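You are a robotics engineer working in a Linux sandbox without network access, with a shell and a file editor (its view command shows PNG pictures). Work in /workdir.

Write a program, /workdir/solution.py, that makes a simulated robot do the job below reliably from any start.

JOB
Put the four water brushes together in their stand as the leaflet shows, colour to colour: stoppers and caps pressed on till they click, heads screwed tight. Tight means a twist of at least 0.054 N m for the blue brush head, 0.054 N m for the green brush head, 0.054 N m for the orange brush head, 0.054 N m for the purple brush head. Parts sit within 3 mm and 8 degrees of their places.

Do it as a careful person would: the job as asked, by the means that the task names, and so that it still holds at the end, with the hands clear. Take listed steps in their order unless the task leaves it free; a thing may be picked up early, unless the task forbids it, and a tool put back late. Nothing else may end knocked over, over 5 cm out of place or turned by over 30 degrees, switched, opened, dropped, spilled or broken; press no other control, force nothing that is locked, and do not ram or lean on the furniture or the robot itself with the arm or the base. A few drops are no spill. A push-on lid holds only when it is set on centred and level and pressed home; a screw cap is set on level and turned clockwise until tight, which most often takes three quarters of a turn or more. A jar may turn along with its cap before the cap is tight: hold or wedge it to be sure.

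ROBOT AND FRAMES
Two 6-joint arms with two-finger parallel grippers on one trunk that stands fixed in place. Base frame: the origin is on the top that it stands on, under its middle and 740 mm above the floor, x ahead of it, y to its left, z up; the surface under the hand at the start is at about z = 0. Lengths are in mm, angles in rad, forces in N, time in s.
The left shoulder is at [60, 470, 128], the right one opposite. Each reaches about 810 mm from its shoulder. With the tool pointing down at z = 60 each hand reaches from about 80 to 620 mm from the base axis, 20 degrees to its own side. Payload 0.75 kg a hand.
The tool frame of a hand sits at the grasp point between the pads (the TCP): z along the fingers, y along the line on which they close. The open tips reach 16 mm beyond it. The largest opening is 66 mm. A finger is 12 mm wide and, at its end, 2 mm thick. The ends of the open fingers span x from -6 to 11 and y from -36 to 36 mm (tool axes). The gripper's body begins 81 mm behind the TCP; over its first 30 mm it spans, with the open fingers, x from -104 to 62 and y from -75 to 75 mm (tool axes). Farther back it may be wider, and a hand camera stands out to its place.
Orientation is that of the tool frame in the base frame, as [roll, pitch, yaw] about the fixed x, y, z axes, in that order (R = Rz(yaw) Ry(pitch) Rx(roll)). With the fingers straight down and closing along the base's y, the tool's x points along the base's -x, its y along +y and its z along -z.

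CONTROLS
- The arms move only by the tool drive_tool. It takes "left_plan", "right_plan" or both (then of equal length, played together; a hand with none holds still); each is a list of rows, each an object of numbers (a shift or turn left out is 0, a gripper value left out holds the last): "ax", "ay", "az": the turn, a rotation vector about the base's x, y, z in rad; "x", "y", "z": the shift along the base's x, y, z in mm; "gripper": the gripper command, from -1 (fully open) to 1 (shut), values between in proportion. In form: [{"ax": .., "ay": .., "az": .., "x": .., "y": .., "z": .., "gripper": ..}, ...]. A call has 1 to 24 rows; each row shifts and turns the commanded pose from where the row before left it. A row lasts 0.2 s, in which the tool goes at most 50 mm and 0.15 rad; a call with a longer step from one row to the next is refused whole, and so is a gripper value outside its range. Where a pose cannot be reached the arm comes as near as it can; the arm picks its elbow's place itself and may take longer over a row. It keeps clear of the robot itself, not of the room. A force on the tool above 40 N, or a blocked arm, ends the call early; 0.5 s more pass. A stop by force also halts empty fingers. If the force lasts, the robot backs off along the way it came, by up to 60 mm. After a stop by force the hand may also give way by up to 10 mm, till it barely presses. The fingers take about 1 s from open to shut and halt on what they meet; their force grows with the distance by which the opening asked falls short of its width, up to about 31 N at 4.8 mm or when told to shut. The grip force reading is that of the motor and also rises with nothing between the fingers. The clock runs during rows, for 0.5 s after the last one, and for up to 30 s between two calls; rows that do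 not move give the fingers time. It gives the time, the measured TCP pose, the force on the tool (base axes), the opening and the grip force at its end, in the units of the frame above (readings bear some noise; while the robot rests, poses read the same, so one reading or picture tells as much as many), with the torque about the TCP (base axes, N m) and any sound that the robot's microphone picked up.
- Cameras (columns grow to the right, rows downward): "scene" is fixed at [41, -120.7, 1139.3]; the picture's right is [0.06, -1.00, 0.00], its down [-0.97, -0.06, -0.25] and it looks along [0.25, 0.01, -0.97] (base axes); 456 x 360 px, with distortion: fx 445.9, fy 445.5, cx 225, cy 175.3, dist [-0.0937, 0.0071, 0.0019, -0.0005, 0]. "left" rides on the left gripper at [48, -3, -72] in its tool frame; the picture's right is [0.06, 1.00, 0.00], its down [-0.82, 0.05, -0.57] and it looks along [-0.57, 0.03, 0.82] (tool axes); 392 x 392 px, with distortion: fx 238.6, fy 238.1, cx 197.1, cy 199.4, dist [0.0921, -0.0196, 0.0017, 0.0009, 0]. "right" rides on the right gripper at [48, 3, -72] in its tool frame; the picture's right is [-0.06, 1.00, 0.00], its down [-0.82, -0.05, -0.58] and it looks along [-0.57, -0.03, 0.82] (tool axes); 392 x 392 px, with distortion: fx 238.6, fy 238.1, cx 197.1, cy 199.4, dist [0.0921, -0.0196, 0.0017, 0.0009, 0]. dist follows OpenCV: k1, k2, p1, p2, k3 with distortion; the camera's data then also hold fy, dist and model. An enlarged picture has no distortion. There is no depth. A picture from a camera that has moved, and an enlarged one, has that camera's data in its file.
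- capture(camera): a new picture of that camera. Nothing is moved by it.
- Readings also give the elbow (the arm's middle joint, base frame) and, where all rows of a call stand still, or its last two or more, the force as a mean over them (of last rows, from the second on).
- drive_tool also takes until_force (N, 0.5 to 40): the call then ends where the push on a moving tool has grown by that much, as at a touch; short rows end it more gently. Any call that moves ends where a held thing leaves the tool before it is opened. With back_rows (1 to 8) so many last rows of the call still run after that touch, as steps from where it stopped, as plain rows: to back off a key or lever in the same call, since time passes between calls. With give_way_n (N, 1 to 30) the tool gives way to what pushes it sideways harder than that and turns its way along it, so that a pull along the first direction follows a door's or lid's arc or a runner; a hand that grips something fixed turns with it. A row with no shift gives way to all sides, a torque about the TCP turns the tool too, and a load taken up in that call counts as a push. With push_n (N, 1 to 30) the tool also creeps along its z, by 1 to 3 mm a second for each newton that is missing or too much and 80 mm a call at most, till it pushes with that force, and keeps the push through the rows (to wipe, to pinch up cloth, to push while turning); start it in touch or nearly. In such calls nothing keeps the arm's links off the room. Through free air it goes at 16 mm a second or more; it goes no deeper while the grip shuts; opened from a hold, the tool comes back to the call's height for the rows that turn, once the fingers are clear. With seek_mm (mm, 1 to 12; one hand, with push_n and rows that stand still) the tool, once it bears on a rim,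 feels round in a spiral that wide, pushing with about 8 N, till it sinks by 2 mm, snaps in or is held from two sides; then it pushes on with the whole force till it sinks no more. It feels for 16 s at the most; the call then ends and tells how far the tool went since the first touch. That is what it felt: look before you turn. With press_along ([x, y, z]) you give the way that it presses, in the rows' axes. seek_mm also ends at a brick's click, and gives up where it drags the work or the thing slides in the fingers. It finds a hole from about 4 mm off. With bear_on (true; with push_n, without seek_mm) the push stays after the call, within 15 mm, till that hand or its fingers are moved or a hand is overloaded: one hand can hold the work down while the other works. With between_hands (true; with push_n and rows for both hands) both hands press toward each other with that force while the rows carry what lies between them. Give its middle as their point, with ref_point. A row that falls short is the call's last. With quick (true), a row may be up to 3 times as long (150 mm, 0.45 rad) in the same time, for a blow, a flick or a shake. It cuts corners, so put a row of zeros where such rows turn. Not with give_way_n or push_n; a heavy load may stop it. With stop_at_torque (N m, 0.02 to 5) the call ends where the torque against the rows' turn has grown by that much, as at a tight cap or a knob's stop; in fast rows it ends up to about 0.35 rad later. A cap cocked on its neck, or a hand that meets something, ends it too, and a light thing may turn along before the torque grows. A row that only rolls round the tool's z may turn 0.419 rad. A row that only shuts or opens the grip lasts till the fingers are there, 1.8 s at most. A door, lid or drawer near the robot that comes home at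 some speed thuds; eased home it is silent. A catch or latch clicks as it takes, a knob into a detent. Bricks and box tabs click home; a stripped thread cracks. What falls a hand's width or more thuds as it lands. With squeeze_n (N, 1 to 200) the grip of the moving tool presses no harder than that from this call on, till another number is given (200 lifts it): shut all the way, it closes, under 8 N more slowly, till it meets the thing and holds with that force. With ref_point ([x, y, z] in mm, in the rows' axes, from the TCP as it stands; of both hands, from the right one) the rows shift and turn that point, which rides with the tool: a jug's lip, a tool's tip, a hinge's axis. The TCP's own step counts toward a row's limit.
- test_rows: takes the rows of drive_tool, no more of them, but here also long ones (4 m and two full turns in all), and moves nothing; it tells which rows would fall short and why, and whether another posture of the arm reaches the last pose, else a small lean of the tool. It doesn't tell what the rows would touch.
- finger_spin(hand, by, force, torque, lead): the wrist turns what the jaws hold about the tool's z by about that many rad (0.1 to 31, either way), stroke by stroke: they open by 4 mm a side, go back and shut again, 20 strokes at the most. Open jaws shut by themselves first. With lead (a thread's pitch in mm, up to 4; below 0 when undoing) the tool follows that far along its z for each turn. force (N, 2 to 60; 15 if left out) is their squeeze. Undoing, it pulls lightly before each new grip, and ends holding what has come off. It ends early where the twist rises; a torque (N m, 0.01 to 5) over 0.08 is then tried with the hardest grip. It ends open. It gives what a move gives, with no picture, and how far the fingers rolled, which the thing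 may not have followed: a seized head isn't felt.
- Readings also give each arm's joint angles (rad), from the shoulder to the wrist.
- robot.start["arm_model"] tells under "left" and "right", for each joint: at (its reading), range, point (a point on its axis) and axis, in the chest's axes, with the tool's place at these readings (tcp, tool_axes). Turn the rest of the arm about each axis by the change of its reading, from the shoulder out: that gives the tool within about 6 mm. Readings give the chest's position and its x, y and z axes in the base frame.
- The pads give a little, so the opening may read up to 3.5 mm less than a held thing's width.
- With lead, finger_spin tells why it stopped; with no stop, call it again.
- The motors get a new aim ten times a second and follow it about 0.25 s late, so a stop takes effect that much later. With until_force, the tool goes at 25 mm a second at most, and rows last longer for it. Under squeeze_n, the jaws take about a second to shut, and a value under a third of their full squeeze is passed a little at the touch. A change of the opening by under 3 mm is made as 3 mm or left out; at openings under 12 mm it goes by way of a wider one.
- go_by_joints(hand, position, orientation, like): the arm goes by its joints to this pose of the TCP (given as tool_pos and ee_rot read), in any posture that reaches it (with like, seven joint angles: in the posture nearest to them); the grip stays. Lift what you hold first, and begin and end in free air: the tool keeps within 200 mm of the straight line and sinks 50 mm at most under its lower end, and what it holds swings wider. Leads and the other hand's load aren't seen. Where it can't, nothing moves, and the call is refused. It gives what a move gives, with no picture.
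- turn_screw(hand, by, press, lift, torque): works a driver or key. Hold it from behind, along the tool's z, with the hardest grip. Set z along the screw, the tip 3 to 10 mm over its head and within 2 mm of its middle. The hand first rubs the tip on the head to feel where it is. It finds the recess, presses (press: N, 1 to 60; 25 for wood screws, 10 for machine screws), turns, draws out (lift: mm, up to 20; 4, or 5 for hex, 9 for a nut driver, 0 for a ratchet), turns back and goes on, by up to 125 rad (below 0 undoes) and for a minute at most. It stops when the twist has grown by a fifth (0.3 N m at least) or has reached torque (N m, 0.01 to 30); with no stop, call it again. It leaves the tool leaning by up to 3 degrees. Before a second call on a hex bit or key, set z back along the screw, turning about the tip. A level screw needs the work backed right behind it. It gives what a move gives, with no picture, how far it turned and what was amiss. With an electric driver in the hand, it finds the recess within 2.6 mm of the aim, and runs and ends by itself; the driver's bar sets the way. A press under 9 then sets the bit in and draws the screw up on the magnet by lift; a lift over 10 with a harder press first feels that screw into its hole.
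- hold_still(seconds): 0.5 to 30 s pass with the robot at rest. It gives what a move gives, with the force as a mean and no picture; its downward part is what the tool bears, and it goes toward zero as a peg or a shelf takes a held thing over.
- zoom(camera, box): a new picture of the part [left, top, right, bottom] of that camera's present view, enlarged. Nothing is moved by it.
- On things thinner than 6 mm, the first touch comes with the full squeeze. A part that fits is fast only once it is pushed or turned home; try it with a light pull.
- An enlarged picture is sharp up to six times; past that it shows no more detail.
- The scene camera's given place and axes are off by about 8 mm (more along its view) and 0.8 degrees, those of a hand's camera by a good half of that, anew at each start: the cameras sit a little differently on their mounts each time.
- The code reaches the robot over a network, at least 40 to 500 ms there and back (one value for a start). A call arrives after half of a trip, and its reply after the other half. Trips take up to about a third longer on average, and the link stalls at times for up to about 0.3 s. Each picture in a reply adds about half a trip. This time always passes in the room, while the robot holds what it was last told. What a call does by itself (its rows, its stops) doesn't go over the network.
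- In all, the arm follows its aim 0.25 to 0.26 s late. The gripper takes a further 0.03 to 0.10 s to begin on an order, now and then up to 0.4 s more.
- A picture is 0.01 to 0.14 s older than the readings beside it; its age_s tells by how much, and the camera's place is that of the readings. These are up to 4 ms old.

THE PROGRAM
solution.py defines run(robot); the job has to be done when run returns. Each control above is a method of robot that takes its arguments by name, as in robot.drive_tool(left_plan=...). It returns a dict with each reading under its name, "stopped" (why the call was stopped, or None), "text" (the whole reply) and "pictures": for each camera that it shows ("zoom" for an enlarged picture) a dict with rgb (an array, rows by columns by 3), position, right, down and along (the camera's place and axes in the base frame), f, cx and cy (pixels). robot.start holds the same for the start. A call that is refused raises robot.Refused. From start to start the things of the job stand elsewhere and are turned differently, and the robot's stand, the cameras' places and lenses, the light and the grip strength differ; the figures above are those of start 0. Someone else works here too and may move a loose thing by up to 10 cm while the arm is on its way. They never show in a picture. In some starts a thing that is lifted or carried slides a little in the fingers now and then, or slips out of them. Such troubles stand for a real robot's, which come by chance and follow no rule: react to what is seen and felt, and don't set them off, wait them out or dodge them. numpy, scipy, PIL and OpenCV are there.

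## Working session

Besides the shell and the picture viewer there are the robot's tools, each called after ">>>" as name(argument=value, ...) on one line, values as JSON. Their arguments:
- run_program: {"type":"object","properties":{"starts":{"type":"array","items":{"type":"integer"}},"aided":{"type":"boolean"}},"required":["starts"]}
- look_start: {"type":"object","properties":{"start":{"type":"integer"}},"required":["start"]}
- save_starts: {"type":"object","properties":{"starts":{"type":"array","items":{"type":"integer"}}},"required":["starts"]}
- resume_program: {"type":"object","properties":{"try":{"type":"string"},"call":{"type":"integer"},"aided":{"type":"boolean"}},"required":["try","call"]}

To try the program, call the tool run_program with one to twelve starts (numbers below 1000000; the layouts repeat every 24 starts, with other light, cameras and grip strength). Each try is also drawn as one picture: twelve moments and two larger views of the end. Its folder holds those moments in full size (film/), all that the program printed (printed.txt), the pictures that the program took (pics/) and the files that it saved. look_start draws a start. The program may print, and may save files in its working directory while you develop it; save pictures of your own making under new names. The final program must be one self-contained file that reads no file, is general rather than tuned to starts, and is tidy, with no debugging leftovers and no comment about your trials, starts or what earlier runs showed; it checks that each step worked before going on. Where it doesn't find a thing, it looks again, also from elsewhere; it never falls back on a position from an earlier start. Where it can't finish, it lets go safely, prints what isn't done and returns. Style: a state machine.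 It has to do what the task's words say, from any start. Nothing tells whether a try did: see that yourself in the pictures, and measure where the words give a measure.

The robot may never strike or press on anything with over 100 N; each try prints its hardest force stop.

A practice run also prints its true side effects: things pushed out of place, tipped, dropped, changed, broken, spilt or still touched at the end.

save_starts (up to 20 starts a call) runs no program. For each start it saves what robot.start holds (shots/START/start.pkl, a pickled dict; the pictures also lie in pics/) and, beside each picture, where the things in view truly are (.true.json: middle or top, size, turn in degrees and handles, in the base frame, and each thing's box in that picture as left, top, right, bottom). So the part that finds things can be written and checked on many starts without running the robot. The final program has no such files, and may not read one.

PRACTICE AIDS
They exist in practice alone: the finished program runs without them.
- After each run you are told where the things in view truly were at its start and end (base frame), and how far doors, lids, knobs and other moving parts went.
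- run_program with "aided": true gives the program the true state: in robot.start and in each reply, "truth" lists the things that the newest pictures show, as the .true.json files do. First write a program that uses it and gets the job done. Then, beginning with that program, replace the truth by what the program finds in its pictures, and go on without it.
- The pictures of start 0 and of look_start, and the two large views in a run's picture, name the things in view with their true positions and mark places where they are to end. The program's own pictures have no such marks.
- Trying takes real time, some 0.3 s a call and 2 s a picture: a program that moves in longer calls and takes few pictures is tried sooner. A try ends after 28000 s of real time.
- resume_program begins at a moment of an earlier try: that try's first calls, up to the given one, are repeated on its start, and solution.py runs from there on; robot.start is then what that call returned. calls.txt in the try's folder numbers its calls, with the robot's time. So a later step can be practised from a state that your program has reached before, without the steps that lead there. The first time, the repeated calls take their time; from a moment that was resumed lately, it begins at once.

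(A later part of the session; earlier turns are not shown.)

```bash
cd /workdir && cat dev/src/c_stand.py dev/src/d2_furniture.py dev/src/d_parts.py
```

```text
# ---------------------------------------------------------------- the stand

class StandShape:
    """The stand. Its x runs along the row of holes from blue to purple; the colour marks are at -y."""
    TOP, PLATE, FLOOR = 46.0, 6.0, 16.0
    HOLE_X = dict(zip(COLOURS, (-90.0, -30.0, 30.0, 90.0)))
    G = dict(hx=11.0, hy=8.5, px=14.0, p0=-30.95, p1=-15.0, b0=-33.9, b1=26.1, s0=19.85, s1=35.7, pl=125.0, w0=-48.1, w1=40.1, ph=8.15, bl=120.0)

    def __init__(self, g=None):
        g = self.g = g or self.G
        rows = []

        def line(a, b, inward, colour, n, facing, hole=None):
            a, b = np.array(a, float), np.array(b, float)
            for t in (np.arange(n) + 1) / (n + 1):
                rows.append((a + t * (b - a), unit(b - a), inward, colour, facing, hole))

        def rectangle(centre, u, v, colour, facing, hole=None):
            centre = np.array(centre, float)
            for a, b, n in ((u, v, 5), (v, u, 4)):
                for s in (1, -1):
                    line(centre + s * b - a, centre + s * b + a, -s * unit(b), colour, n, facing, hole)

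        for colour, x in self.HOLE_X.items():
            rectangle((x, 0, self.TOP), g["hx"] * X, g["hy"] * Y, DARK, Z, colour)
            if colour != "orange":
                rectangle((x, (g["p0"] + g["p1"]) / 2, self.TOP), g["px"] * X, (g["p1"] - g["p0"]) / 2 * Y, colour, Z)
                rectangle((x, g["b0"], (g["s0"] + g["s1"]) / 2), g["px"] * X, (g["s1"] - g["s0"]) / 2 * Z, colour, -Y)
        for s, block, plate in ((-1, g["b0"], g["w0"]), (1, g["b1"], g["w1"])):
            line((-120, block, g["ph"]), (120, block, g["ph"]), s * Y, DARK, 14, s * Y)
            line((-120, plate, 0), (120, plate, 0), Z, DARK, 14, s * Y)
        self.all = Edges(*list(zip(*rows))[:4])
        self.facing = np.array([row[4] for row in rows])
        self.hole = np.array([row[5] or "" for row in rows])
        self.filled = set()

    def marks(self, colour, eye):
        """Corners of the marks of a colour that can be seen from a point."""
        g, x = self.g, self.HOLE_X[colour]
        top = box_corners((x - g["px"], g["p0"], self.TOP), (x + g["px"], g["p1"], self.TOP))
        side = box_corners((x - g["px"], g["b0"], g["s0"]), (x + g["px"], g["b0"], g["s1"]))
        return [top, side] if eye[1] < g["b0"] else [top]

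    def edges(self, view, pose):
        to_eye = unit(pose.local(view.camera.p) - self.all.points)
        keep = ((to_eye * self.facing).sum(1) > 0.15) & (view.camera.local(pose(self.all.points))[:, 2] > 25)
        return self.all.only(keep & ~np.isin(self.hole, list(self.filled)))


def contrast_score(view, shape, pose):
    """A rough measure of how well a shape's edges lie on those of the picture."""
    edges = shape.edges(view, pose)
    if len(edges.points) == 0:
        return 0.0
    inner, outer = (view.project(pose(edges.points + s * edges.inward)) for s in (2.5, -2.5))
    seen = view.sample(view.open, inner[None], 0)[0] > 0.99
    score = 0.0
    for colour in set(edges.colours[seen]):
        take = seen & (edges.colours == colour)
        step = view.sample(view.map(colour), inner[take][None]) - view.sample(view.map(colour), outer[take][None])
        score += np.clip(step, -0.4, 0.4).sum()
    return score


def stand_guesses(view):
    """Poses of the stand that would put two of its colour marks on patches in the picture."""
    g = StandShape.G
    marks = {}
    for colour in ("blue", "green", "purple"):
        marks[colour] = []
        for pixels in blobs((view.map(colour) > 0.5) & (view.open > 0.5), 12):
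            if view.rays(pixels.mean(0))[2] < -0.3:
                points = view.on_level(pixels, StandShape.TOP)
                if 6 < np.sqrt(points.var(0).sum()) < 15:
                    marks[colour].append(points.mean(0))
    for one, two in itertools.combinations(marks, 2):
        gap = StandShape.HOLE_X[two] - StandShape.HOLE_X[one]
        for a, b in itertools.product(marks[one], marks[two]):
            stretch = norm(b - a) / gap
            if 0.8 < stretch < 1.25:
                middle = view.camera.p + ((a + b) / 2 - view.camera.p) / stretch
                R = rot_z(np.arctan2(*(b - a)[1::-1]))
                mark = [(StandShape.HOLE_X[one] + StandShape.HOLE_X[two]) / 2, (g["p0"] + g["p1"]) / 2, StandShape.TOP]
                yield Pose(R, middle - R @ mark)


def fit_stand(view, shape, expected):
    """The stand as it appears in a view, sought at the expected pose first and then anywhere."""
    spread, best = (30, 30, 30, 0.1, 0.1, 0.1), Fit(None)
    if expected is not None:
        best = fit_pose(shape, [view], expected, spread, (4, 3, 2, 1.5, 1))
    if best.share < 0.75:
        guesses = sorted(stand_guesses(view), key=lambda pose: -contrast_score(view, shape, pose))
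        for guess in guesses[:3]:
            fit = fit_pose(shape, [view], guess, spread, (7, 5, 4, 3, 2, 1.5, 1))
            if fit.count * fit.share > best.count * best.share:
                best = fit
    return best if best.share > 0.6 and best.count > 70 else None


# ---------------------------------------------------------------- the peg board and the leaflet

class BoardShape:
    """The peg board. Its x runs along the row of holes, which is at -y."""
    TOP = 14.0
    G = dict(hx=95.0, y0=-80.0, y1=80.0, pitch=48.0, row=-55.0, hr=4.6)  #DBG

    def __init__(self, g=None):
        g = self.g = g or self.G
        self.holes = np.array([(k * g["pitch"], g["row"], self.TOP) for k in (-1.5, -0.5, 0.5, 1.5)])
        corners = np.array([(-g["hx"], g["y0"], self.TOP), (g["hx"], g["y0"], self.TOP), (g["hx"], g["y1"], self.TOP), (-g["hx"], g["y1"], self.TOP)])
        sides = [Edges.line(a, b, np.cross(Z, unit(b - a)), LIGHT, 16) for a, b in zip(corners, np.roll(corners, -1, 0))]
        self.all = Edges.joined(sides + [Edges.circle(hole, g["hr"], DARK, 8) for hole in self.holes])
        self.pegs = np.array([(x, y, 0) for x in self.holes[:, 0] for y in (0, 55)])

    def edges(self, view, pose):
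        return self.all

    def distance(self, points):
        """How far points, in its own frame, are from it."""
        pegs = norm(points[:, None, :2] - self.pegs[:, :2], axis=2).min(1) - 6
        above = points[:, 2] - 21.5
        pegs = np.hypot(np.maximum(pegs, 0), np.maximum(above, 0)) + np.minimum(np.maximum(pegs, above), 0)
        return np.minimum(pegs, box_distance(points, (-95, -80, -20), (95, 80, self.TOP)))

    def guesses(self, view):
        """Poses that would put two of its holes on dark spots in a picture."""
        dark = view.map(DARK)
        spots = []
        for pixels in blobs((dark - cv2.blur(dark, (25, 25)) > 0.3) & (view.open > 0.5), 20):
            points = view.on_level(pixels, self.TOP)
            spread = np.sqrt(np.linalg.eigvalsh(np.cov(points[:, :2].T)))
            if 1.3 < spread[0] and spread[1] < 3.2:
                spots.append(points.mean(0))
        for a, b in itertools.permutations(spots, 2):
            R = rot_z(np.arctan2(*(b - a)[1::-1]))
            for one, two in itertools.combinations(self.holes, 2):
                if abs(norm(b - a) / norm(two - one) - 1) < 0.06:
                    yield Pose(R, (a + b) / 2 - R @ (one + two) / 2)

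    def find(self, views):
        guesses = [pose for view in views for pose in self.guesses(view)]
        if not guesses:
            return None
        pose = max(guesses, key=lambda pose: sum(contrast_score(view, self, pose) for view in views))
        fit = fit_pose(self, views, pose, (10, 10, 1.5, 0.004, 0.004, 0.1), (5, 4, 3, 2, 2))
        return fit if fit.share > 0.3 else None


class LeafletShape:
    """The leaflet's front. Its frame is at the middle of its foot, with x towards its back."""
    HALF, HEIGHT, LEAN = 210.0, 266.0, rad(20)

    def __init__(self):
        up = rot_y(self.LEAN) @ Z
        self.all = Edges.joined([Edges.line(-self.HALF * Y + up, self.HALF * Y + up, up, PAPER, 30)] +
                                [Edges.line(s * self.HALF * Y, s * self.HALF * Y + 50 * up, -s * Y, PAPER, 9) for s in (1, -1)])
        depth = self.HEIGHT * np.tan(self.LEAN)
        self.corners = np.array([(x, y, z) for x, z in ((0, 0), (2 * depth, 0), (depth, self.HEIGHT)) for y in (-self.HALF, self.HALF)])

    def edges(self, view, pose):
        return self.all

    def find(self, views):
        shifts = np.array(list(itertools.product(np.arange(400, 620, 4.0), np.arange(-120, 121, 6.0), [0])))
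        best = (0, None)
        views = [view for view in views if (view.map(PAPER) * view.open > 0.6).mean() > 0.01]
        for yaw in rad(np.arange(-10, 10.1, 1.25)):
            score = np.zeros(len(shifts))
            sides = [shifts[:, None] + (self.all.points + gap * self.all.inward) @ rot_z(yaw).T for gap in (5, -6)]
            for view in views:
                inner, outer = (view.project(points) for points in sides)
                seen = view.sample(view.open, inner, 0) * view.sample(view.open, outer, 0)
                score += (seen * (view.sample(view.map(PAPER), inner) - view.sample(view.map(PAPER), outer))).sum(1)
            best = max(best, (score.max(), Pose(rot_z(yaw), shifts[score.argmax()])), key=lambda item: item[0])
        if best[1] is None:
            return None
        fit = fit_pose(self, views, best[1], (10, 10, 0.1, 0.001, 0.001, 0.05), (7, 5, 3, 3))
        return fit if fit.count > 15 else None


# ---------------------------------------------------------------- the parts

KINDS = ("barrel", "stopper", "head", "cap")
SEAT = {"barrel": 0.0, "stopper": 88.0, "head": 85.0, "cap": 111.0}  # above the barrel's bottom


def ring(height, half_x, half_y=None, power=2.0):
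    """Points round a circle, or round a superellipse."""
    angles = np.arange(40) * np.pi / 20
    round_ = np.column_stack([np.cos(angles), np.sin(angles)])
    flat = round_ / norm(round_, power, axis=1, keepdims=True) * [half_x, half_y or half_x]
    return np.column_stack([flat, np.full(40, float(height))])


def depth_in(polygon, pixels):
    """How far pixels lie inside a convex polygon."""
    side = np.roll(polygon, -1, 0) - polygon
    normals = unit(np.column_stack([-side[:, 1], side[:, 0]]))
    normals *= np.sign(((polygon.mean(0) - polygon) * normals).sum())
    return ((pixels[:, None] - polygon) * normals).sum(2).min(1)


class Shape:
    """Convex pieces of one colour, and the seams at which the colour ends on a surface."""

    def __init__(self, colour, pieces, seams=(), lowest=-np.inf):
        self.colour, self.pieces, self.seams, self.lowest = colour, pieces, seams, lowest

    def edges(self, view, pose):
        """The outline as a camera sees it, above the lowest height."""
        scale = view.scale(pose(self.pieces[-1].mean(0)))
        pixels = [view.project(pose(piece)) for piece in self.pieces]
        orders = [cv2.convexHull(p.astype(np.float32), returnPoints=False)[:, 0] for p in pixels]
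        hulls = [p[order] for p, order in zip(pixels, orders)]
        found = []
        for piece, order, hull in zip(self.pieces, orders, hulls):
            a, b = piece[order], piece[np.roll(order, -1)]
            lengths = norm(np.roll(hull, -1, 0) - hull, axis=1)
            total = np.cumsum(lengths)
            at = np.linspace(0, total[-1], int(np.clip(total[-1] / 3, 14, 40 + total[-1] / scale / 2.5)), endpoint=False)
            k = np.searchsorted(total, at, "right")
            points = b[k] + (a[k] - b[k]) * ((total[k] - at) / lengths[k])[:, None]
            keep = np.ones(len(k), bool)
            for other in hulls:
                if other is not hull:
                    keep &= depth_in(other, view.project(pose(points))) < -0.5 * scale
            for seam in self.seams:
                keep &= np.abs(points[:, 2] - seam.points[0, 2]) > 0.5
            found.append(Edges(points, unit(b - a)[k], piece.mean(0) - points, [self.colour] * len(k)).only(keep))
        eye = pose.local(view.camera.p)
        found += [seam.only((unit(eye - seam.points) * unit(seam.points * [1, 1, 0])).sum(1) > 0.35) for seam in self.seams]
        edges = Edges.joined(found)
        return edges.only(pose(edges.points)[:, 2] > self.lowest)


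class Part(Shape):
    """A part of a brush. Its z runs from the bottom up, as it stands in the finished brush."""
    TIP = {"blue": (1.9, 56), "green": (2.7, 59), "orange": (3.0, 62), "purple": (3.6, 63)}
    G = dict(bx=10.5, by=8.0, bc=5.0, bl=85.1, bn=97.0, nr=6.55, e0=0.79, e1=4.0, e2=0.92, e3=2.5, n1=3.0, n2=5.9, sr=6.0, sn=4.0, s9=9.0, sl=18.0, hr=9.75, h26=26.0, hc=6.7, h34=34.0, h44=44.0, cr=9.0, c0=10.0, c1=32.5, cl=45.4)  #DBG

    def __init__(self, kind, colour, g=None):
        self.kind, self.name = kind, f"{colour} {kind}"
        self.pose = None
        self.grip = None
        self.holder = None
        self.placed = False
        self.done = False
        self.fastened = False
        self.last_seen = None
        self.failures = 0
        g = g or self.G
        tip, tuft = self.TIP[colour]
        bx, by, bc = g["bx"], g["by"], g["bc"]
        # Convex coloured pieces as rings; seams where the colour ends on the surface; solid drums.
        pieces, seams, drums = {
            "barrel": ([[(0, bx * g["e0"], by * g["e0"], bc), (g["e1"], bx, by, bc), (g["bl"] - g["e3"], bx, by, bc), (g["bl"], bx * g["e2"], by * g["e2"], bc)],
                        [(g["bl"], g["nr"]), (g["bn"] - g["n1"], g["nr"]), (g["bn"], g["n2"])]], [],
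                       [(2.6, 0, 85, 8.6), (-2.6, 0, 85, 8.6), (0, 85, 97, 6.6)]),
            "stopper": ([[(0, 2.9), (2, g["sn"]), (g["s9"], g["sn"])], [(g["s9"], g["sr"]), (g["sl"] - 1, g["sr"]), (g["sl"], g["sr"] - 1)]], [],
                        [(0, 0, 9, 4), (0, 9, 18, 6)]),
            "head": ([[(0, g["hr"] - 0.35), (2, g["hr"]), (g["h26"] - 2, g["hr"]), (g["h26"], g["hr"] - 0.55)], [(g["h26"], g["hc"]), (g["h34"], g["hc"]), (g["h44"], tip)]], [],
                     [(0, 0, 26, 9.75), (0, 26, 39, 6.7), (0, 39, tuft, tip + 0.5)]),
            "cap": ([[(0, g["cr"]), (g["c0"], g["cr"])], [(g["c1"], g["cr"]), (g["cl"] - 2.1, g["cr"]), (g["cl"], g["cr"] - 1.4)]], [(g["c0"], -Z), (g["c1"], Z)],
                    [(0, 0, 45.4, 9)])}[kind]
        super().__init__(colour, [np.vstack([ring(*r) for r in piece]) for piece in pieces],
                         [Edges.circle(height * Z, g["cr"], colour, 28, inward) for height, inward in seams])
        self.drums = np.array(drums, float)
        self.length = self.drums[:, 2].max()
        self.radius = {"barrel": 10.5, "stopper": 6.0, "head": 9.75, "cap": 9.0}[kind]
        self.middle = {"barrel": 44.0, "stopper": 12.0, "head": 15.0, "cap": 23.0}[kind]

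    def where(self):
        """Its pose, whether it is held or not; None where that is not known."""
        return self.holder.tool() * self.grip if self.holder else self.pose

    def width_at(self, heights):
        """Half the width of the coloured pieces; 0 where there are none."""
        found = np.zeros_like(heights)
        for piece in self.pieces:
            rings = piece.reshape(-1, 40, 3)
            found = np.maximum(found, np.interp(heights, rings[:, 0, 2], rings[:, 0, 0], 0, 0))
        return found

    def corners(self, pose=None):
        """Its convex pieces, in place."""
        return [(pose or self.pose)(piece[::2]) for piece in self.pieces]

    def ends(self, pose=None):
        return (pose or self.pose)([0 * Z, self.length * Z])

    def centre(self, pose=None):
        return (pose or self.pose)(self.middle * Z)

    def distance(self, points):
        """How far points are from it."""
        x, y, z = (column[:, None] for column in self.pose.local(points).T)
        middle, low, high, radius = self.drums.T
        out, along = np.hypot(x - middle, y) - radius, np.maximum(low - z, z - high)
        return (np.hypot(np.maximum(out, 0), np.maximum(along, 0)) + np.minimum(np.maximum(out, along), 0)).min(1)

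    def underside(self):
        return float(np.vstack(self.corners())[:, 2].min())

    def balls(self, pose):
        """Balls (x, y, z, radius) that fill it."""
        rows = []
        for x, low, high, r in self.drums:
            end = min(r, (high - low) / 2)
            rows += [(*pose([x, 0, z]), r) for z in np.linspace(low + end, high - end, 1 + int((high - low) / r / 1.5))]
        return np.array(rows)

    def lying(self, centre, yaw):
        """Its pose when it lies with its middle at a point, its y upward."""
        R = rot_z(yaw) @ np.column_stack([Y, Z, X])
        return Pose(R, centre - R @ Z * self.middle)

    def flipped(self, pose):
        """The pose with top and bottom of the coloured pieces exchanged."""
        return pose * Pose(rot_y(np.pi), self.pieces[1][:, 2].max() * Z)

    def match(self, view, image, centres, yaws):
        """For lying poses (centres by yaws), the area in mm2 by which the part's colour outweighs its lack."""
        step = {"barrel": 4.0, "stopper": 1.8}.get(self.kind, 2.8)
        s, w = (a.ravel() for a in np.meshgrid(np.arange(step / 2, self.length, step), step * np.arange(-3, 4)))
        cover = np.clip((self.width_at(s) - np.abs(w)) / step + 0.5, 0, 1) * (self.width_at(s) > 0)
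        if self.kind == "cap":
            cover -= 0.3 * (np.abs(s - 21.3) < 5) * (np.abs(w) < 7)
        s, w, cover = s[cover != 0] - self.middle, w[cover != 0], cover[cover != 0]
        axes = np.column_stack([np.cos(yaws), np.sin(yaws), 0 * yaws])
        sides = unit(np.cross(axes, centres.mean(0) - view.camera.p))
        offsets = s[:, None] * axes[:, None] + w[:, None] * sides[:, None]
        return view.sample(image, view.project(centres[:, None, None] + offsets), 0) @ cover * step ** 2


LYING_SPREAD = (10, 3, 10, 0.2, 0.4, 0.02)


def fit_either_way(part, views, pose, spread, reaches):
    """Fits a part as it is expected to lie and the other way round; returns the better fit."""
    starts = [pose] + ([part.flipped(pose)] if part.kind != "head" else [])
    return max((fit_pose(part, views, start, spread, reaches) for start in starts), key=lambda fit: fit.share)


def measure_part(part, views, level_at):
    """Fits a loose part in several views, trying each way in which it may rest."""
    pose, centre = part.pose, part.centre()
    fits = [fit_either_way(part, views, pose, (5, 5, 5, 0.3, 0.3, 0.03), (5, 4, 3, 2, 1.5, 1))]
    if fits[0].share < 0.8:
        starts = [part.lying(centre, yaw) for yaw in rad(np.arange(0, 180, 30)) if part.kind == "stopper"]
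        if part.kind == "barrel":
            starts.append(Pose(pose.R @ rot_z(np.pi / 2), pose.p))
        fits += [fit_either_way(part, views, start, (5, 5, 5, 0.3, 0.3, 0.03), (4, 3, 2, 1.5, 1)) for start in starts]
    return max(fits, key=lambda fit: fit.share)


def colour_image(view, colour):
    """How much a colour stands out in a view, with enclosed gleams filled in."""
    value = view.map(colour)
    if colour == "orange":
        side = int(np.clip(34 * view.scale(view.on_level(view.size / 2, 9)), 15, 200))
        value = value - np.maximum(cv2.morphologyEx(value, cv2.MORPH_OPEN, np.ones((side, side))), 0) + 0.1
    mask = ((value > 0.5) * view.open).astype(np.uint8)
    outlines = cv2.findContours(mask, cv2.RETR_EXTERNAL, cv2.CHAIN_APPROX_SIMPLE)[0]
    filled = cv2.drawContours(mask.copy(), outlines, -1, 1, -1)
    return np.where(filled > mask, 0.9, value).astype(np.float32)


def spot_parts(view, parts, level_at):
    """Explains the patches of one colour in a view by the given parts.

    Returns (part, fit, share in sight) for each patch; level_at tells what a point lies on.
    """
    found, value = [], colour_image(view, parts[0].colour)
    for _ in range(10):
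        mask = cv2.morphologyEx(((value > 0.5) * view.open).astype(np.uint8), cv2.MORPH_OPEN, np.ones((3, 3)))
        pixels = max(blobs(mask, 12), key=len, default=None)
        if pixels is None:
            break
        columns, rows = pixels.astype(int).T
        height = level_at(view.on_level(pixels.mean(0), 16)) + 8
        points = view.on_level(pixels, height)
        if view.rays(pixels.mean(0))[2] > -0.35 or len(pixels) < 20 * view.scale(points.mean(0)) ** 2:
            value[rows, columns] = 0
            continue
        image = (np.clip(value / min(np.percentile(value[rows, columns], 60), 1.0), 0, 1) - 0.42) * view.open
        cells = np.unique(np.round(points / [2.5, 2.5, height]), axis=0) * [2.5, 2.5, height]
        cells = cells[::1 + len(cells) // 250]
        options = []
        for part in parts:
            yaws = rad(np.arange(0, 360, {"barrel": 7.5, "stopper": 20}.get(part.kind, 12)))
            shift = 16 * np.column_stack([np.cos(yaws), np.sin(yaws), 0 * yaws]) * (part.kind == "cap")
            scores = np.hstack([part.match(view, image, cells - s, yaws[k:k + 1]) for k, s in enumerate(shift)])
            i, k = np.unravel_index(np.argmax(scores), scores.shape)
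            options.append((scores[i, k], part, part.lying(cells[i] - shift[k], yaws[k])))
        _, part, pose = max(options, key=lambda option: option[0])
        fit = fit_either_way(part, [view], pose, LYING_SPREAD, (4, 3, 2, 1.5, 1))
        if fit.share < 0.5:
            fit = Fit(pose)
        found.append((part, fit, float(view.sees(np.vstack(part.corners(fit.pose))[None]).mean())))
        rest = view.without(part.corners(fit.pose), 2.5).open > 0.5
        if rest[rows, columns].mean() > 0.8 or fit.share == 0:
            rest[rows, columns] = False
        value = value * rest
    return found
```

```bash
cd /workdir && cat dev/src/e_world.py dev/src/f_arm.py
```

```text
# ---------------------------------------------------------------- what the arms must keep clear of

def box_distance(points, low, high):
    beyond = np.maximum(np.array(low) - points, points - np.array(high))
    return norm(np.maximum(beyond, 0), axis=1) + np.minimum(beyond.max(1), 0)


def rod_distances(points, starts, ends):
    """Distances of points (rows) from line segments (columns)."""
    span = ends - starts
    offset = points[:, None] - starts
    t = np.clip((offset * span).sum(2) / ((span ** 2).sum(1) + 1e-9), 0, 1)
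    return norm(offset - t[..., None] * span, axis=2)


def drum_distance(points, centre, radius, top):
    out, up = norm(points[:, :2] - centre[:2], axis=1) - radius, points[:, 2] - top
    return np.hypot(np.maximum(out, 0), np.maximum(up, 0)) + np.minimum(np.maximum(out, up), 0)


HAND_BALLS = np.array(
    [(x, y, -85, 15) for x in (-11, 11) for y in (-64, -40, -14, 14, 40, 64)]
    + [(50, 0, -82, 14), (32, 0, -86, 10), (-52, 0, -120, 18), (-12, 0, -112, 33), (0, 0, -150, 44), (0, 0, -197, 42)]
    + [(x, y, z, 19) for x, z in ((-102, -110), (-80, -120)) for y in (-11, 11)], float)


def finger_balls(opening):
    """The fingers' surfaces as small balls (x, y, z, radius) in the tool frame."""
    rows = []
    for z in (15.5, 12, 8, 4, 0, -6, -13, -21, -30, -40, -52, -64):
        back = np.interp(z, (-64, -40, 0, 16), (-22, -26, -8, -1.5))
        front = np.interp(z, (-64, -40, 0, 16), (26, 31, 11, 6.5))
        thick = np.interp(z, (-64, -40, -20, 0, 16), (27, 26, 19, 10, 2))
        r = 0.5 if z > 10 else min(0.3 * thick, 6)
        margin = np.clip((4 - z) / 10, 0, 4)
        rows += [(x, side * (opening / 2 + y), z, r + margin) for side in (1, -1) for y in (r, thick - r)
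                 for x in (back + r, (back + front) / 2, front - r)]
    return np.array(rows)


def box_corners(low, high):
    return np.array(list(itertools.product(*zip(low, high))), float)


class World:
    """The room, which is fixed, and the things on the table as far as they are known."""
    BACK_WALL, SIDE_WALL = 715.0, -630.0
    OTHER_WORK = ((230, 420, 0), (720, 1500, 40))

    def __init__(self):
        self.stand_shape, self.board_shape, self.leaflet_shape = StandShape(), BoardShape(), LeafletShape()
        self.stand = None
        self.board = None
        self.leaflet = None
        self.parts = {(kind, colour): Part(kind, colour) for kind in KINDS for colour in COLOURS}
        self.arms = []
        self.floor = 70.0

    def known(self):
        return [part for part in self.parts.values() if part.pose is not None]

    def loose(self):
        return [part for part in self.known() if not part.placed]

    def below(self, part):
        """The parts of the same brush that go on before it."""
        return [self.parts[kind, part.colour] for kind in KINDS[:KINDS.index(part.kind)]]

    def hole(self, colour):
        return self.stand * Pose(p=(StandShape.HOLE_X[colour], 0, StandShape.FLOOR))

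    def seat(self, part):
        """Its pose in the finished brush."""
        if part.kind == "barrel":
            return self.hole(part.colour)
        return self.parts["barrel", part.colour].pose * Pose(p=SEAT[part.kind] * Z)

    def nearest_arm(self, point):
        return min(self.arms, key=lambda arm: norm(point - arm.chain.shoulder))

    def stack(self, parts):
        """The shape of parts that stand on each other, in the frame of the lowest."""
        base = parts[0].pose.inverse()
        pieces = [(base * part.pose)(piece) for part in parts for piece in part.pieces]
        return Shape(parts[0].colour, pieces, parts[0].seams, StandShape.TOP + 2)

    def move_brush(self, colour, pose):
        """Gives a barrel a new pose; what sits on it goes along."""
        change = pose * self.parts["barrel", colour].pose.inverse()
        for part in self.known():
            if part.placed and part.colour == colour:
                part.pose = change * part.pose

    def move_stand(self, pose):
        change, self.stand = pose * self.stand.inverse(), pose
        for part in self.known():
            if part.placed:
                part.pose = change * part.pose

    def height_of(self, part, pose):
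        """How far a part's underside is above the table or the board."""
        rings = [pose(piece).reshape(-1, 40, 3) for piece in part.pieces]
        return min(ring[:, 2].min() - self.level_at(ring.mean(0)) for piece in rings for ring in piece)

    def rested(self, part, pose, eye):
        """A pose from a single view, moved along the line of sight till it is not below the ground."""
        sight = part.centre(pose) - eye
        return pose.shifted(sight * np.clip(-self.height_of(part, pose), 0, 8) / sight[2])

    def level_at(self, point):
        """The height of what a point of the table is covered with."""
        on_board = self.board is not None and (np.abs(self.board.local(point)[:2]) < (95, 80)).all()
        return BoardShape.TOP if on_board else 0.0

    def leaflet_distance(self, points):
        pose, half = (self.leaflet, LeafletShape.HALF + 8) if self.leaflet else (flat_pose(420, 0, 0), 340)
        x, y, z = pose.local(points).T
        front = z * np.sin(LeafletShape.LEAN) - x * np.cos(LeafletShape.LEAN)
        return np.maximum(np.maximum(front, z - LeafletShape.HEIGHT), np.abs(y) - half) - 3

    def distance(self, points, arm, skip=()):
        """How far points are from the nearest thing other than the given arm and the skipped things."""
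        x, y, z = points.T
        found = [self.BACK_WALL - x, y - self.SIDE_WALL, self.leaflet_distance(points),
                 drum_distance(points, np.zeros(3), 54, 62), box_distance(points, *self.OTHER_WORK),
                 box_distance(points, (500, 500, 0), (720, 1500, 270))]
        if "table" not in skip:
            found.append(z - self.floor)
        if self.stand and "stand" not in skip:
            local, g = self.stand.local(points), StandShape.G
            found.append(box_distance(local, (-g["bl"], g["b0"], -20), (g["bl"], g["b1"], StandShape.TOP)))
            found.append(box_distance(local, (-g["pl"], g["w0"] - 1, -20), (g["pl"], g["w1"] + 1, g["ph"])))
        if self.board and "board" not in skip:
            found.append(self.board_shape.distance(self.board.local(points)))
        rods = [((0, 0, 60), (0, 0, 130), 42), ((0, 0, 130), (-110, 0, 800), 36)]
        for other in self.arms:
            base = other.chain.shoulder
            found += [drum_distance(points, base, 106, 22), drum_distance(points, base, 66, 80)]
            if other is not arm and "arms" not in skip:
                rods += other.rods()
        starts, ends, radii = (np.array(column, float) for column in zip(*rods))
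        found.append((rod_distances(points, starts, ends) - radii).min(1))
        low, high = points.min(0) - 130, points.max(0) + 130
        found += [part.distance(points) for part in self.known()
                  if part not in skip and (part.pose.p > low).all() and (part.pose.p < high).all()]
        return np.min(found, 0)

    def clearance(self, arm, q, opening=None, skip=(), load=True):
        """The least gap between the arm at true joint angles q, with its load, and anything else."""
        tool, joints, _ = arm.chain.links(q)
        shoulder, elbow, wrist = joints[1:4]
        balls = np.vstack([arm.hand_balls(opening)] + ([arm.load.balls(arm.load.grip)] if load and arm.load else []))
        hand = tool(balls[:, :3])
        forearm = wrist + np.outer((0.17, 0.33, 0.55, 0.78, 1.0), elbow - wrist)
        gaps = self.distance(np.vstack([hand, forearm]), arm, skip) - np.r_[balls[:, 3], 42, 42, 32, 32, 44]
        own = rod_distances(hand, np.array([shoulder - 60 * Z, shoulder]), np.array([shoulder + 30 * Z, elbow]))
        return float(min(gaps.min(), (own - [62, 36] - balls[:, 3:]).min()))

    def table_view(self, view):
        """The view without the things that bear colours but are no loose parts."""
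        g = StandShape.G
        things = [self.stand(box_corners((-g["bl"], g["b0"], 6), (g["bl"], g["b1"], StandShape.TOP))),
                  box_corners(*self.OTHER_WORK), box_corners((-200, -900, 0), (800, self.SIDE_WALL, 300))]
        if self.leaflet:
            things.append(self.leaflet(self.leaflet_shape.corners))
        things += [corners for part in self.known() if part.placed for corners in part.corners()]
        return view.without(things, 2)

    def view_of(self, view, point, wanted=()):
        """The view without what hides the wanted parts at a point, or has their colour."""
        far = view.camera.local(point)[2]
        things = [finger for arm in self.arms if arm is not view.arm for finger in arm.fingers()]
        for part in wanted[:1]:
            things += [self.stand(mark) for mark in self.stand_shape.marks(part.colour, self.stand.local(view.camera.p))]
        for other in self.parts.values():
            where = other.where()
            if other not in wanted and where is not None:
                if any(other.colour == part.colour for part in wanted) or view.camera.local(other.centre(where))[2] < far - 8:
                    things += other.corners(where)
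        return view.without(things)


# ---------------------------------------------------------------- one arm

class Trouble(Exception):
    """A step did not work out; the state machine decides what follows."""


class Arm:
    """An arm, with what is known about the gap between its readings and its true pose.

    'Motor' angles are those that the readings give; 'true' angles are those of the links.
    """
    ERROR_SPREAD = np.r_[[0.02, 0.012, 0.012, 0.04, 0.04, 0.04], [0.001, 0.002, 0.008, 0.008], [4.0] * 3, [0.007] * 3]
    GIVE = np.array([2.5, 2.5, 2.3, 9.5, 9.5, 20.0]) / 1000
    FRICTION = np.array([4.2, 2.4, 2.4, 1.8, 1.6, 4.0]) / 1000
    GEAR_FRICTION = 0.46

    def __init__(self, robot, side, world):
        start = robot.start
        self.robot, self.side, self.world = robot, side, world
        self.chain = Chain(start["arm_model"][side], start["chest position"])
        self.errors = np.zeros(len(self.ERROR_SPREAD))
        self.other = None
        self.load = None
        self.sounds = ""
        self.ball_cache = {}
        self.read(start)
        picture = start["pictures"][side]
        self.lens = {key: picture[key] for key in ("f", "cx", "cy", "dist")}
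        self.frame = np.array(picture["rgb"].shape[1::-1], float)
        self.mount = self.chain.forward(self.motor).inverse() * self.camera_pose(picture)
        self.command = self.motor - self.droop(self.motor)
        self.bias = np.zeros(6)
        self.swinging = False

    @staticmethod
    def camera_pose(picture):
        U, _, V = np.linalg.svd(np.array([picture["right"], picture["down"], picture["along"]], float).T)
        return Pose(U @ V, picture["position"])

    def read(self, reply):
        side = self.side
        tool = Pose(Rotation.from_euler("xyz", reply[side + "_ee_rot"]).as_matrix(), reply[side + "_tool_pos"])
        self.motor = self.chain.blend(tool, np.delete(np.array(reply[side + "_joint angles"], float), 2), 0.0007)
        self.opening = float(reply[side + "_opening"])
        self.force = np.array(reply.get(side + "_mean force", reply[side + "_contact_force"]), float)
        self.reply = reply

    # -- calibrated model

    def offsets(self, q, errors=None):
        errors = self.errors if errors is None else errors
        return errors[:6] + np.r_[0, errors[6:10], 0] * self.chain.weight_torque(q)

    def true_angles(self, motor=None):
        motor = self.motor if motor is None else motor
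        return motor + self.offsets(motor)

    def motor_angles(self, q):
        return q - self.offsets(q - self.errors[:6])

    def tool(self):
        return self.chain.forward(self.true_angles())

    def camera_mount(self, errors=None):
        return self.mount.nudged((self.errors if errors is None else errors)[10:])

    def camera(self, motor, errors):
        return self.chain.forward(motor + self.offsets(motor, errors)) * self.camera_mount(errors)

    # -- shape

    def hand_balls(self, opening=None):
        key = round(self.opening if opening is None else opening)
        if key not in self.ball_cache:
            self.ball_cache[key] = np.vstack([finger_balls(key), HAND_BALLS + [0, 0, 0, 4]])
        return self.ball_cache[key]

    def fingers(self):
        return [self.tool()(finger) for finger in finger_outline(self.opening)]

    def rods(self):
        tool, joints, _ = self.chain.links(self.true_angles())
        return [(joints[1], joints[2], 55), (joints[2], joints[3], 50), (joints[3], tool.p, 50),
                (tool([0, -60, -85]), tool([0, 60, -85]), 35), (tool([50, 0, -85]), tool([-100, 0, -115]), 35)]

    # -- pictures

    def look(self, points=None, margin=0.0):
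        """A picture of the hand camera: all of its view, or enlarged to the given points."""
        if self.swinging:
            self.call("hold_still", seconds=0.5)
        box = np.r_[0, 0, self.frame]
        if points is not None:
            local = (self.tool() * self.camera_mount()).local(points)
            flat = local[:, :2] / np.maximum(local[:, 2:], 1.0)
            pixels = flat * (1 + self.lens["dist"][0] * np.minimum((flat ** 2).sum(1, keepdims=True), 1.5))
            pixels = np.clip(pixels * self.lens["f"] + [self.lens["cx"], self.lens["cy"]], 0, self.frame)
            half = np.ptp(pixels, axis=0).max() / 2 + margin * self.lens["f"] / max(local[:, 2].mean(), 40)
            half = np.clip(half, self.frame.min() / 12, self.frame.min() / 2)
            middle = np.clip((pixels.min(0) + pixels.max(0)) / 2, half, self.frame - half)
            box = np.r_[middle - half, middle + half]
        reply = self.robot.zoom(camera=self.side, box=[int(round(v)) for v in box])
        picture = reply["pictures"]["zoom"]
        self.motor = self.chain.blend(self.camera_pose(picture) * self.mount.inverse(), self.motor, 0.002)
        view = View(picture, self.tool() * self.camera_mount(), self.tool(), self.opening)
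        view.arm, view.motor = self, self.motor.copy()
        DBG.view(view, picture, reply)  #DBG
        return view

    # -- motion

    def call(self, name, **arguments):
        reply = getattr(self.robot, name)(**arguments)
        self.read(reply)
        self.sounds += "".join(line for line in reply["text"].splitlines() if line.startswith("heard"))
        self.swinging = name == "go_by_joints"
        DBG.call(self, name, arguments, reply)  #DBG
        return reply

    def droop(self, motor):
        return self.GIVE * self.chain.weight_torque(motor)

    def friction(self, motor):
        return self.FRICTION + self.GEAR_FRICTION * np.abs(self.droop(motor))

    def forget_command(self):
        """After the robot has moved its aim by itself, takes the aim to be that of an arm at rest."""
        self.command, self.bias = self.motor - self.droop(self.motor), np.zeros(6)

    def swing(self, q):
        """Goes by the joints to true angles q, to within the joints' friction."""
        motor = self.motor_angles(q)
        command = np.clip(motor - self.droop(motor), self.chain.low + 0.01, self.chain.high - 0.01)
        tool = self.chain.forward(command)
        try:
            reply = self.call("go_by_joints", hand=self.side, position=tool.p.tolist(),
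                              orientation=Rotation.from_matrix(tool.R).as_euler("xyz").tolist(),
                              like=np.insert(command, 2, 0).tolist())
        except self.robot.Refused as refusal:
            raise Trouble(f"the arm refused a move ({refusal})")
        if reply["stopped"] or np.abs(self.motor - motor).max() > 0.12:
            self.forget_command()
            raise Trouble(f"a move fell short ({reply['stopped']})")
        self.command, self.bias = command, np.zeros(6)

    def play(self, commands, **options):
        """Sends joint commands as rows; the last row rests."""
        poses = [self.chain.forward(q) for q in [self.command, *commands]]
        rows = [dict(zip(("x", "y", "z", "ax", "ay", "az"), np.r_[b.p - a.p, turn_of(b.R @ a.R.T)].tolist()))
                for a, b in zip(poses, poses[1:])]
        reply = self.call("drive_tool", **{self.side + "_plan": rows + [{"x": 0}]}, **options)
        self.command = commands[-1]
        if reply["stopped"]:
            self.forget_command()
        return reply

    def glide(self, goal, pace=40.0, free=True, **options):
        """Moves the tool straight to a pose at pace mm/s; each joint's command leads by its friction."""
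        start, q = self.tool(), self.true_angles()
        step = start.step_to(goal)
        count = int(np.clip(np.ceil(max(norm(step[:3]) / (0.2 * pace), norm(step[3:]) / 0.06)) + 1, 2, 22))
        path = [self.motor]
        for t in np.arange(1, count + 1) / count:
            q = self.chain.nearest(start.nudged(step * (1.5 * t - 0.5 * t ** 3)), q)
            if q is None:
                raise Trouble("a pose is out of reach")
            path.append(self.motor_angles(q))
        commands, way = [], np.zeros(6)
        for before, now in zip(path, path[1:]):
            moving = np.abs(now - before) > 0.0008 / count
            way = np.where(moving, np.sign(now - before), way)
            commands.append(now - self.droop(now) + self.bias + way * self.friction(now))
        reply = self.play(commands, **options)
        if free:
            if reply["stopped"]:
                raise Trouble(f"a move was stopped ({reply['stopped']})")
            self.bias += 0.5 * np.clip(path[-1] - self.motor, -0.008, 0.008) * (way != 0)
        return reply

    def settle(self, goal, point, across, upward, tries=6):
        """Glides until a point of the tool is that near to its place, sideways and in height."""
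        for k in range(tries + 1):
            miss = goal(point) - self.tool()(point)
            DBG.miss.append((k, miss))  #DBG
            if norm(miss[:2]) < across * (1 + 0.15 * k) and abs(miss[2]) < upward and norm(self.tool().step_to(goal)[3:]) < 0.02:
                return True
            if k < tries:
                self.glide(goal)
        return False

    def push(self, goal, point, force):
        """Aims at a pose and, beyond it, as far as makes a point bear on what it touches with a force."""
        q = self.chain.nearest(goal, self.true_angles())
        if q is None:
            raise Trouble("a pose is out of reach")
        motor = self.motor_angles(q)
        torque = self.chain.jacobian(q).T @ np.r_[force, np.cross(point - goal.p, force)] / 1000
        command = motor - self.droop(motor) + self.GIVE * torque + np.tanh(torque / 0.5) * self.FRICTION
        steps = np.linspace(self.command, command, 7)[1:]
        return self.play([*steps, command])

    def relax(self):
        """Takes the strain out of the joints."""
        self.play(np.linspace(self.command, self.motor - self.droop(self.motor), 4)[1:])

    def twist(self, angle, step, **options):
        """Rolls the hand about its z by the last joint alone; returns how far it went and why it stopped."""
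        start, roll = self.motor[5], np.eye(6)[5] * self.chain.sign[5]
        rows = min(23, int(np.ceil(abs(angle) / step)))
        reply = self.play([self.command + roll * a for a in np.linspace(0, angle, rows + 1)[1:]], **options)
        return (self.motor[5] - start) * roll[5], reply["stopped"]

    def set_opening(self, opening):
        if abs(opening - self.opening) > 1.5:
            self.call("drive_tool", **{self.side + "_plan": [{"gripper": float(np.clip(1 - opening / 33, -1, 1))}]})

    def shut(self, force):
        self.call("drive_tool", **{self.side + "_plan": [{"gripper": 1.0}, {"x": 0}, {"x": 0}]}, squeeze_n=force)

    def way_is_clear(self, start, goal, gap):
        """Whether the straight way in joint space keeps the gap, or as much of it as its ends have."""
        ends = [self.chain.forward(q).p for q in (start, goal)]
        own = [self.world.clearance(self, q) for q in (start, goal)]
        steps = int(np.ceil(np.abs((goal - start) * [550, 550, 450, 220, 220, 120]).sum() / 22))
        for t in sorted(np.arange(1, steps) / steps, key=lambda t: abs(t - 0.5)):
            q = start + t * (goal - start)
            p = self.chain.forward(q).p
            need = min([gap] + [0.65 * o - 1 + 0.08 * norm(p - end) for o, end in zip(own, ends)])
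            if self.world.clearance(self, q) < need:
                return False
        return True

    def lifted(self, q, height):
        """A posture above q, drawn in towards the shoulder where it has to be."""
        tool = self.chain.forward(q)
        inward = unit((self.chain.shoulder - tool.p) * [1, 1, 0])
        for draw in (0, 40, 90, 150):
            found = self.chain.nearest(tool.shifted(height * Z + draw * inward), q)
            if found is not None and self.chain.room(found) > 0.03 and self.world.clearance(self, found) > 15:
                return found
        return None

    def route(self, goal, gap):
        """Postures to go through, the goal last, or None."""
        start = self.true_angles()
        if self.way_is_clear(start, goal, gap):
            return [goal]
        ups, downs = ([v for v in (self.lifted(q, h) for h in (70, 150, 240)) if v is not None] for q in (start, goal))
        middles = [v for v in (self.lifted((start + goal) / 2, h) for h in (60, 140, 240)) if v is not None]
        hubs = [np.r_[q[0], -0.35, 1.55, q[3:]] for q in ((start + goal) / 2, goal, start)]
        known = {}

        def clear(a, b):
            key = (id(a), id(b))
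            if key not in known:
                known[key] = self.way_is_clear(a, b, gap)
            return known[key]

        options = itertools.chain(([v] for v in middles + ups + downs + hubs), itertools.product(ups, downs),
                                  itertools.product(ups, hubs, downs))
        for vias in options:
            way = [start, *vias, goal]
            if all(self.world.clearance(self, v) > 15 for v in vias) and all(map(clear, way, way[1:])):
                return way[1:]
        return None

    def travel(self, goals):
        """Goes to the first of the given postures that it can get to."""
        for goal in itertools.islice(goals, 6):
            way = self.route(goal, 22) or self.route(goal, 12)
            if way is None:
                continue
            try:
                for q in way:
                    self.swing(q)
                return goal
            except Trouble as trouble:
                DBG.say("travel:", trouble)  #DBG
                if "refused" not in str(trouble):
                    raise
        raise Trouble("no clear way")

    def visit(self, goals):
        """Travels after the other arm has made room."""
        self.other.park()
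        return self.travel(goals)

    def effort(self, q):
        return float(np.abs(q - self.true_angles()) @ [1, 1, 1, 0.45, 0.45, 0.3] + 0.25 * abs(q[3]))

    def look_postures(self, target, distance, directions, raised=0.3, rolls=range(0, 360, 30), gap=25):
        """Clear postures in which the camera looks at a target, best first.

        directions: (way of looking, cost) pairs. raised: how far above the picture's middle the target is.
        """
        mount, found = self.camera_mount().inverse(), []
        for direction, cost in directions:
            for roll in rolls:
                R = frame_along(direction, X) @ rot_z(rad(roll)) @ rot_x(-raised)
                tool = Pose(R, target - distance * unit(direction)) * mount
                found += [(cost + self.effort(q), q) for q in self.chain.postures(tool, 0.15)]
        for _, q in sorted(found, key=lambda item: item[0]):
            if self.world.clearance(self, q) > gap:
                yield q

    def park(self):
        """Moves the arm out of the other one's way."""
        home = np.array([0.12, -0.3, 1.65, 0, 1.75, 0.1])
        if np.abs(self.true_angles() - home)[:3].max() > 0.1:
            self.travel([home])


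def downward(most, cost=2.0):
    """Ways of looking down, with a cost that grows with the slant."""
    return [(-Z, 0.0)] + [(rot_z(a) @ rot_y(s) @ -Z, cost * s) for s in np.arange(0.2, most + 0.01, 0.2)
                          for a in rad(np.arange(0, 360, 45))]


class Calibration:
    """Fits the joint and camera errors of both arms, and the stand's pose, to sightings of the stand."""

    def __init__(self, world):
        self.world = world
        self.sightings = []
        self.places = []

    def add(self, view, fit, moved=False):
        if moved or not self.places:
            self.places.append(np.r_[fit.pose.p[:2], yaw_of(fit.pose)])
        floor = np.diag(np.repeat([0.3, 0.0012], 3) ** 2)
        covariance = np.linalg.inv(fit.information + np.diag(np.repeat([30, 0.2], 3) ** -2.0)) + floor
        whiten = np.linalg.cholesky(np.linalg.inv(covariance)).T
        self.sightings.append((view.arm, view.motor, view.camera.inverse() * fit.pose, whiten, len(self.places) - 1))

    def misfits(self, x):
        arms = self.world.arms
        n = len(Arm.ERROR_SPREAD)
        errors = {arm: x[i * n:(i + 1) * n] * Arm.ERROR_SPREAD for i, arm in enumerate(arms)}
        places = [flat_pose(*place) for place in x[2 * n:].reshape(-1, 3)]
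        return np.array([whiten @ (arm.camera(motor, errors[arm]) * seen).step_to(places[place])
                         for arm, motor, seen, whiten, place in self.sightings])

    def solve(self):
        """Returns how badly each sighting agrees with the result, in standard deviations."""
        arms, n = self.world.arms, len(Arm.ERROR_SPREAD)

        def residuals(x):
            misfits = self.misfits(x)
            soften = (1 + (misfits ** 2).sum(1, keepdims=True) / 30) ** -0.4
            return np.r_[(misfits * soften).ravel(), x[:2 * n]]

        x = np.concatenate([arm.errors / Arm.ERROR_SPREAD for arm in arms] + self.places)
        x = least_squares(residuals, x, x_scale="jac", ftol=1e-4, max_nfev=25).x
        for i, arm in enumerate(arms):
            arm.errors = x[i * n:(i + 1) * n] * Arm.ERROR_SPREAD
        self.places = list(x[2 * n:].reshape(-1, 3))
        self.world.stand = flat_pose(*self.places[-1])
        return norm(self.misfits(x), axis=1)
```

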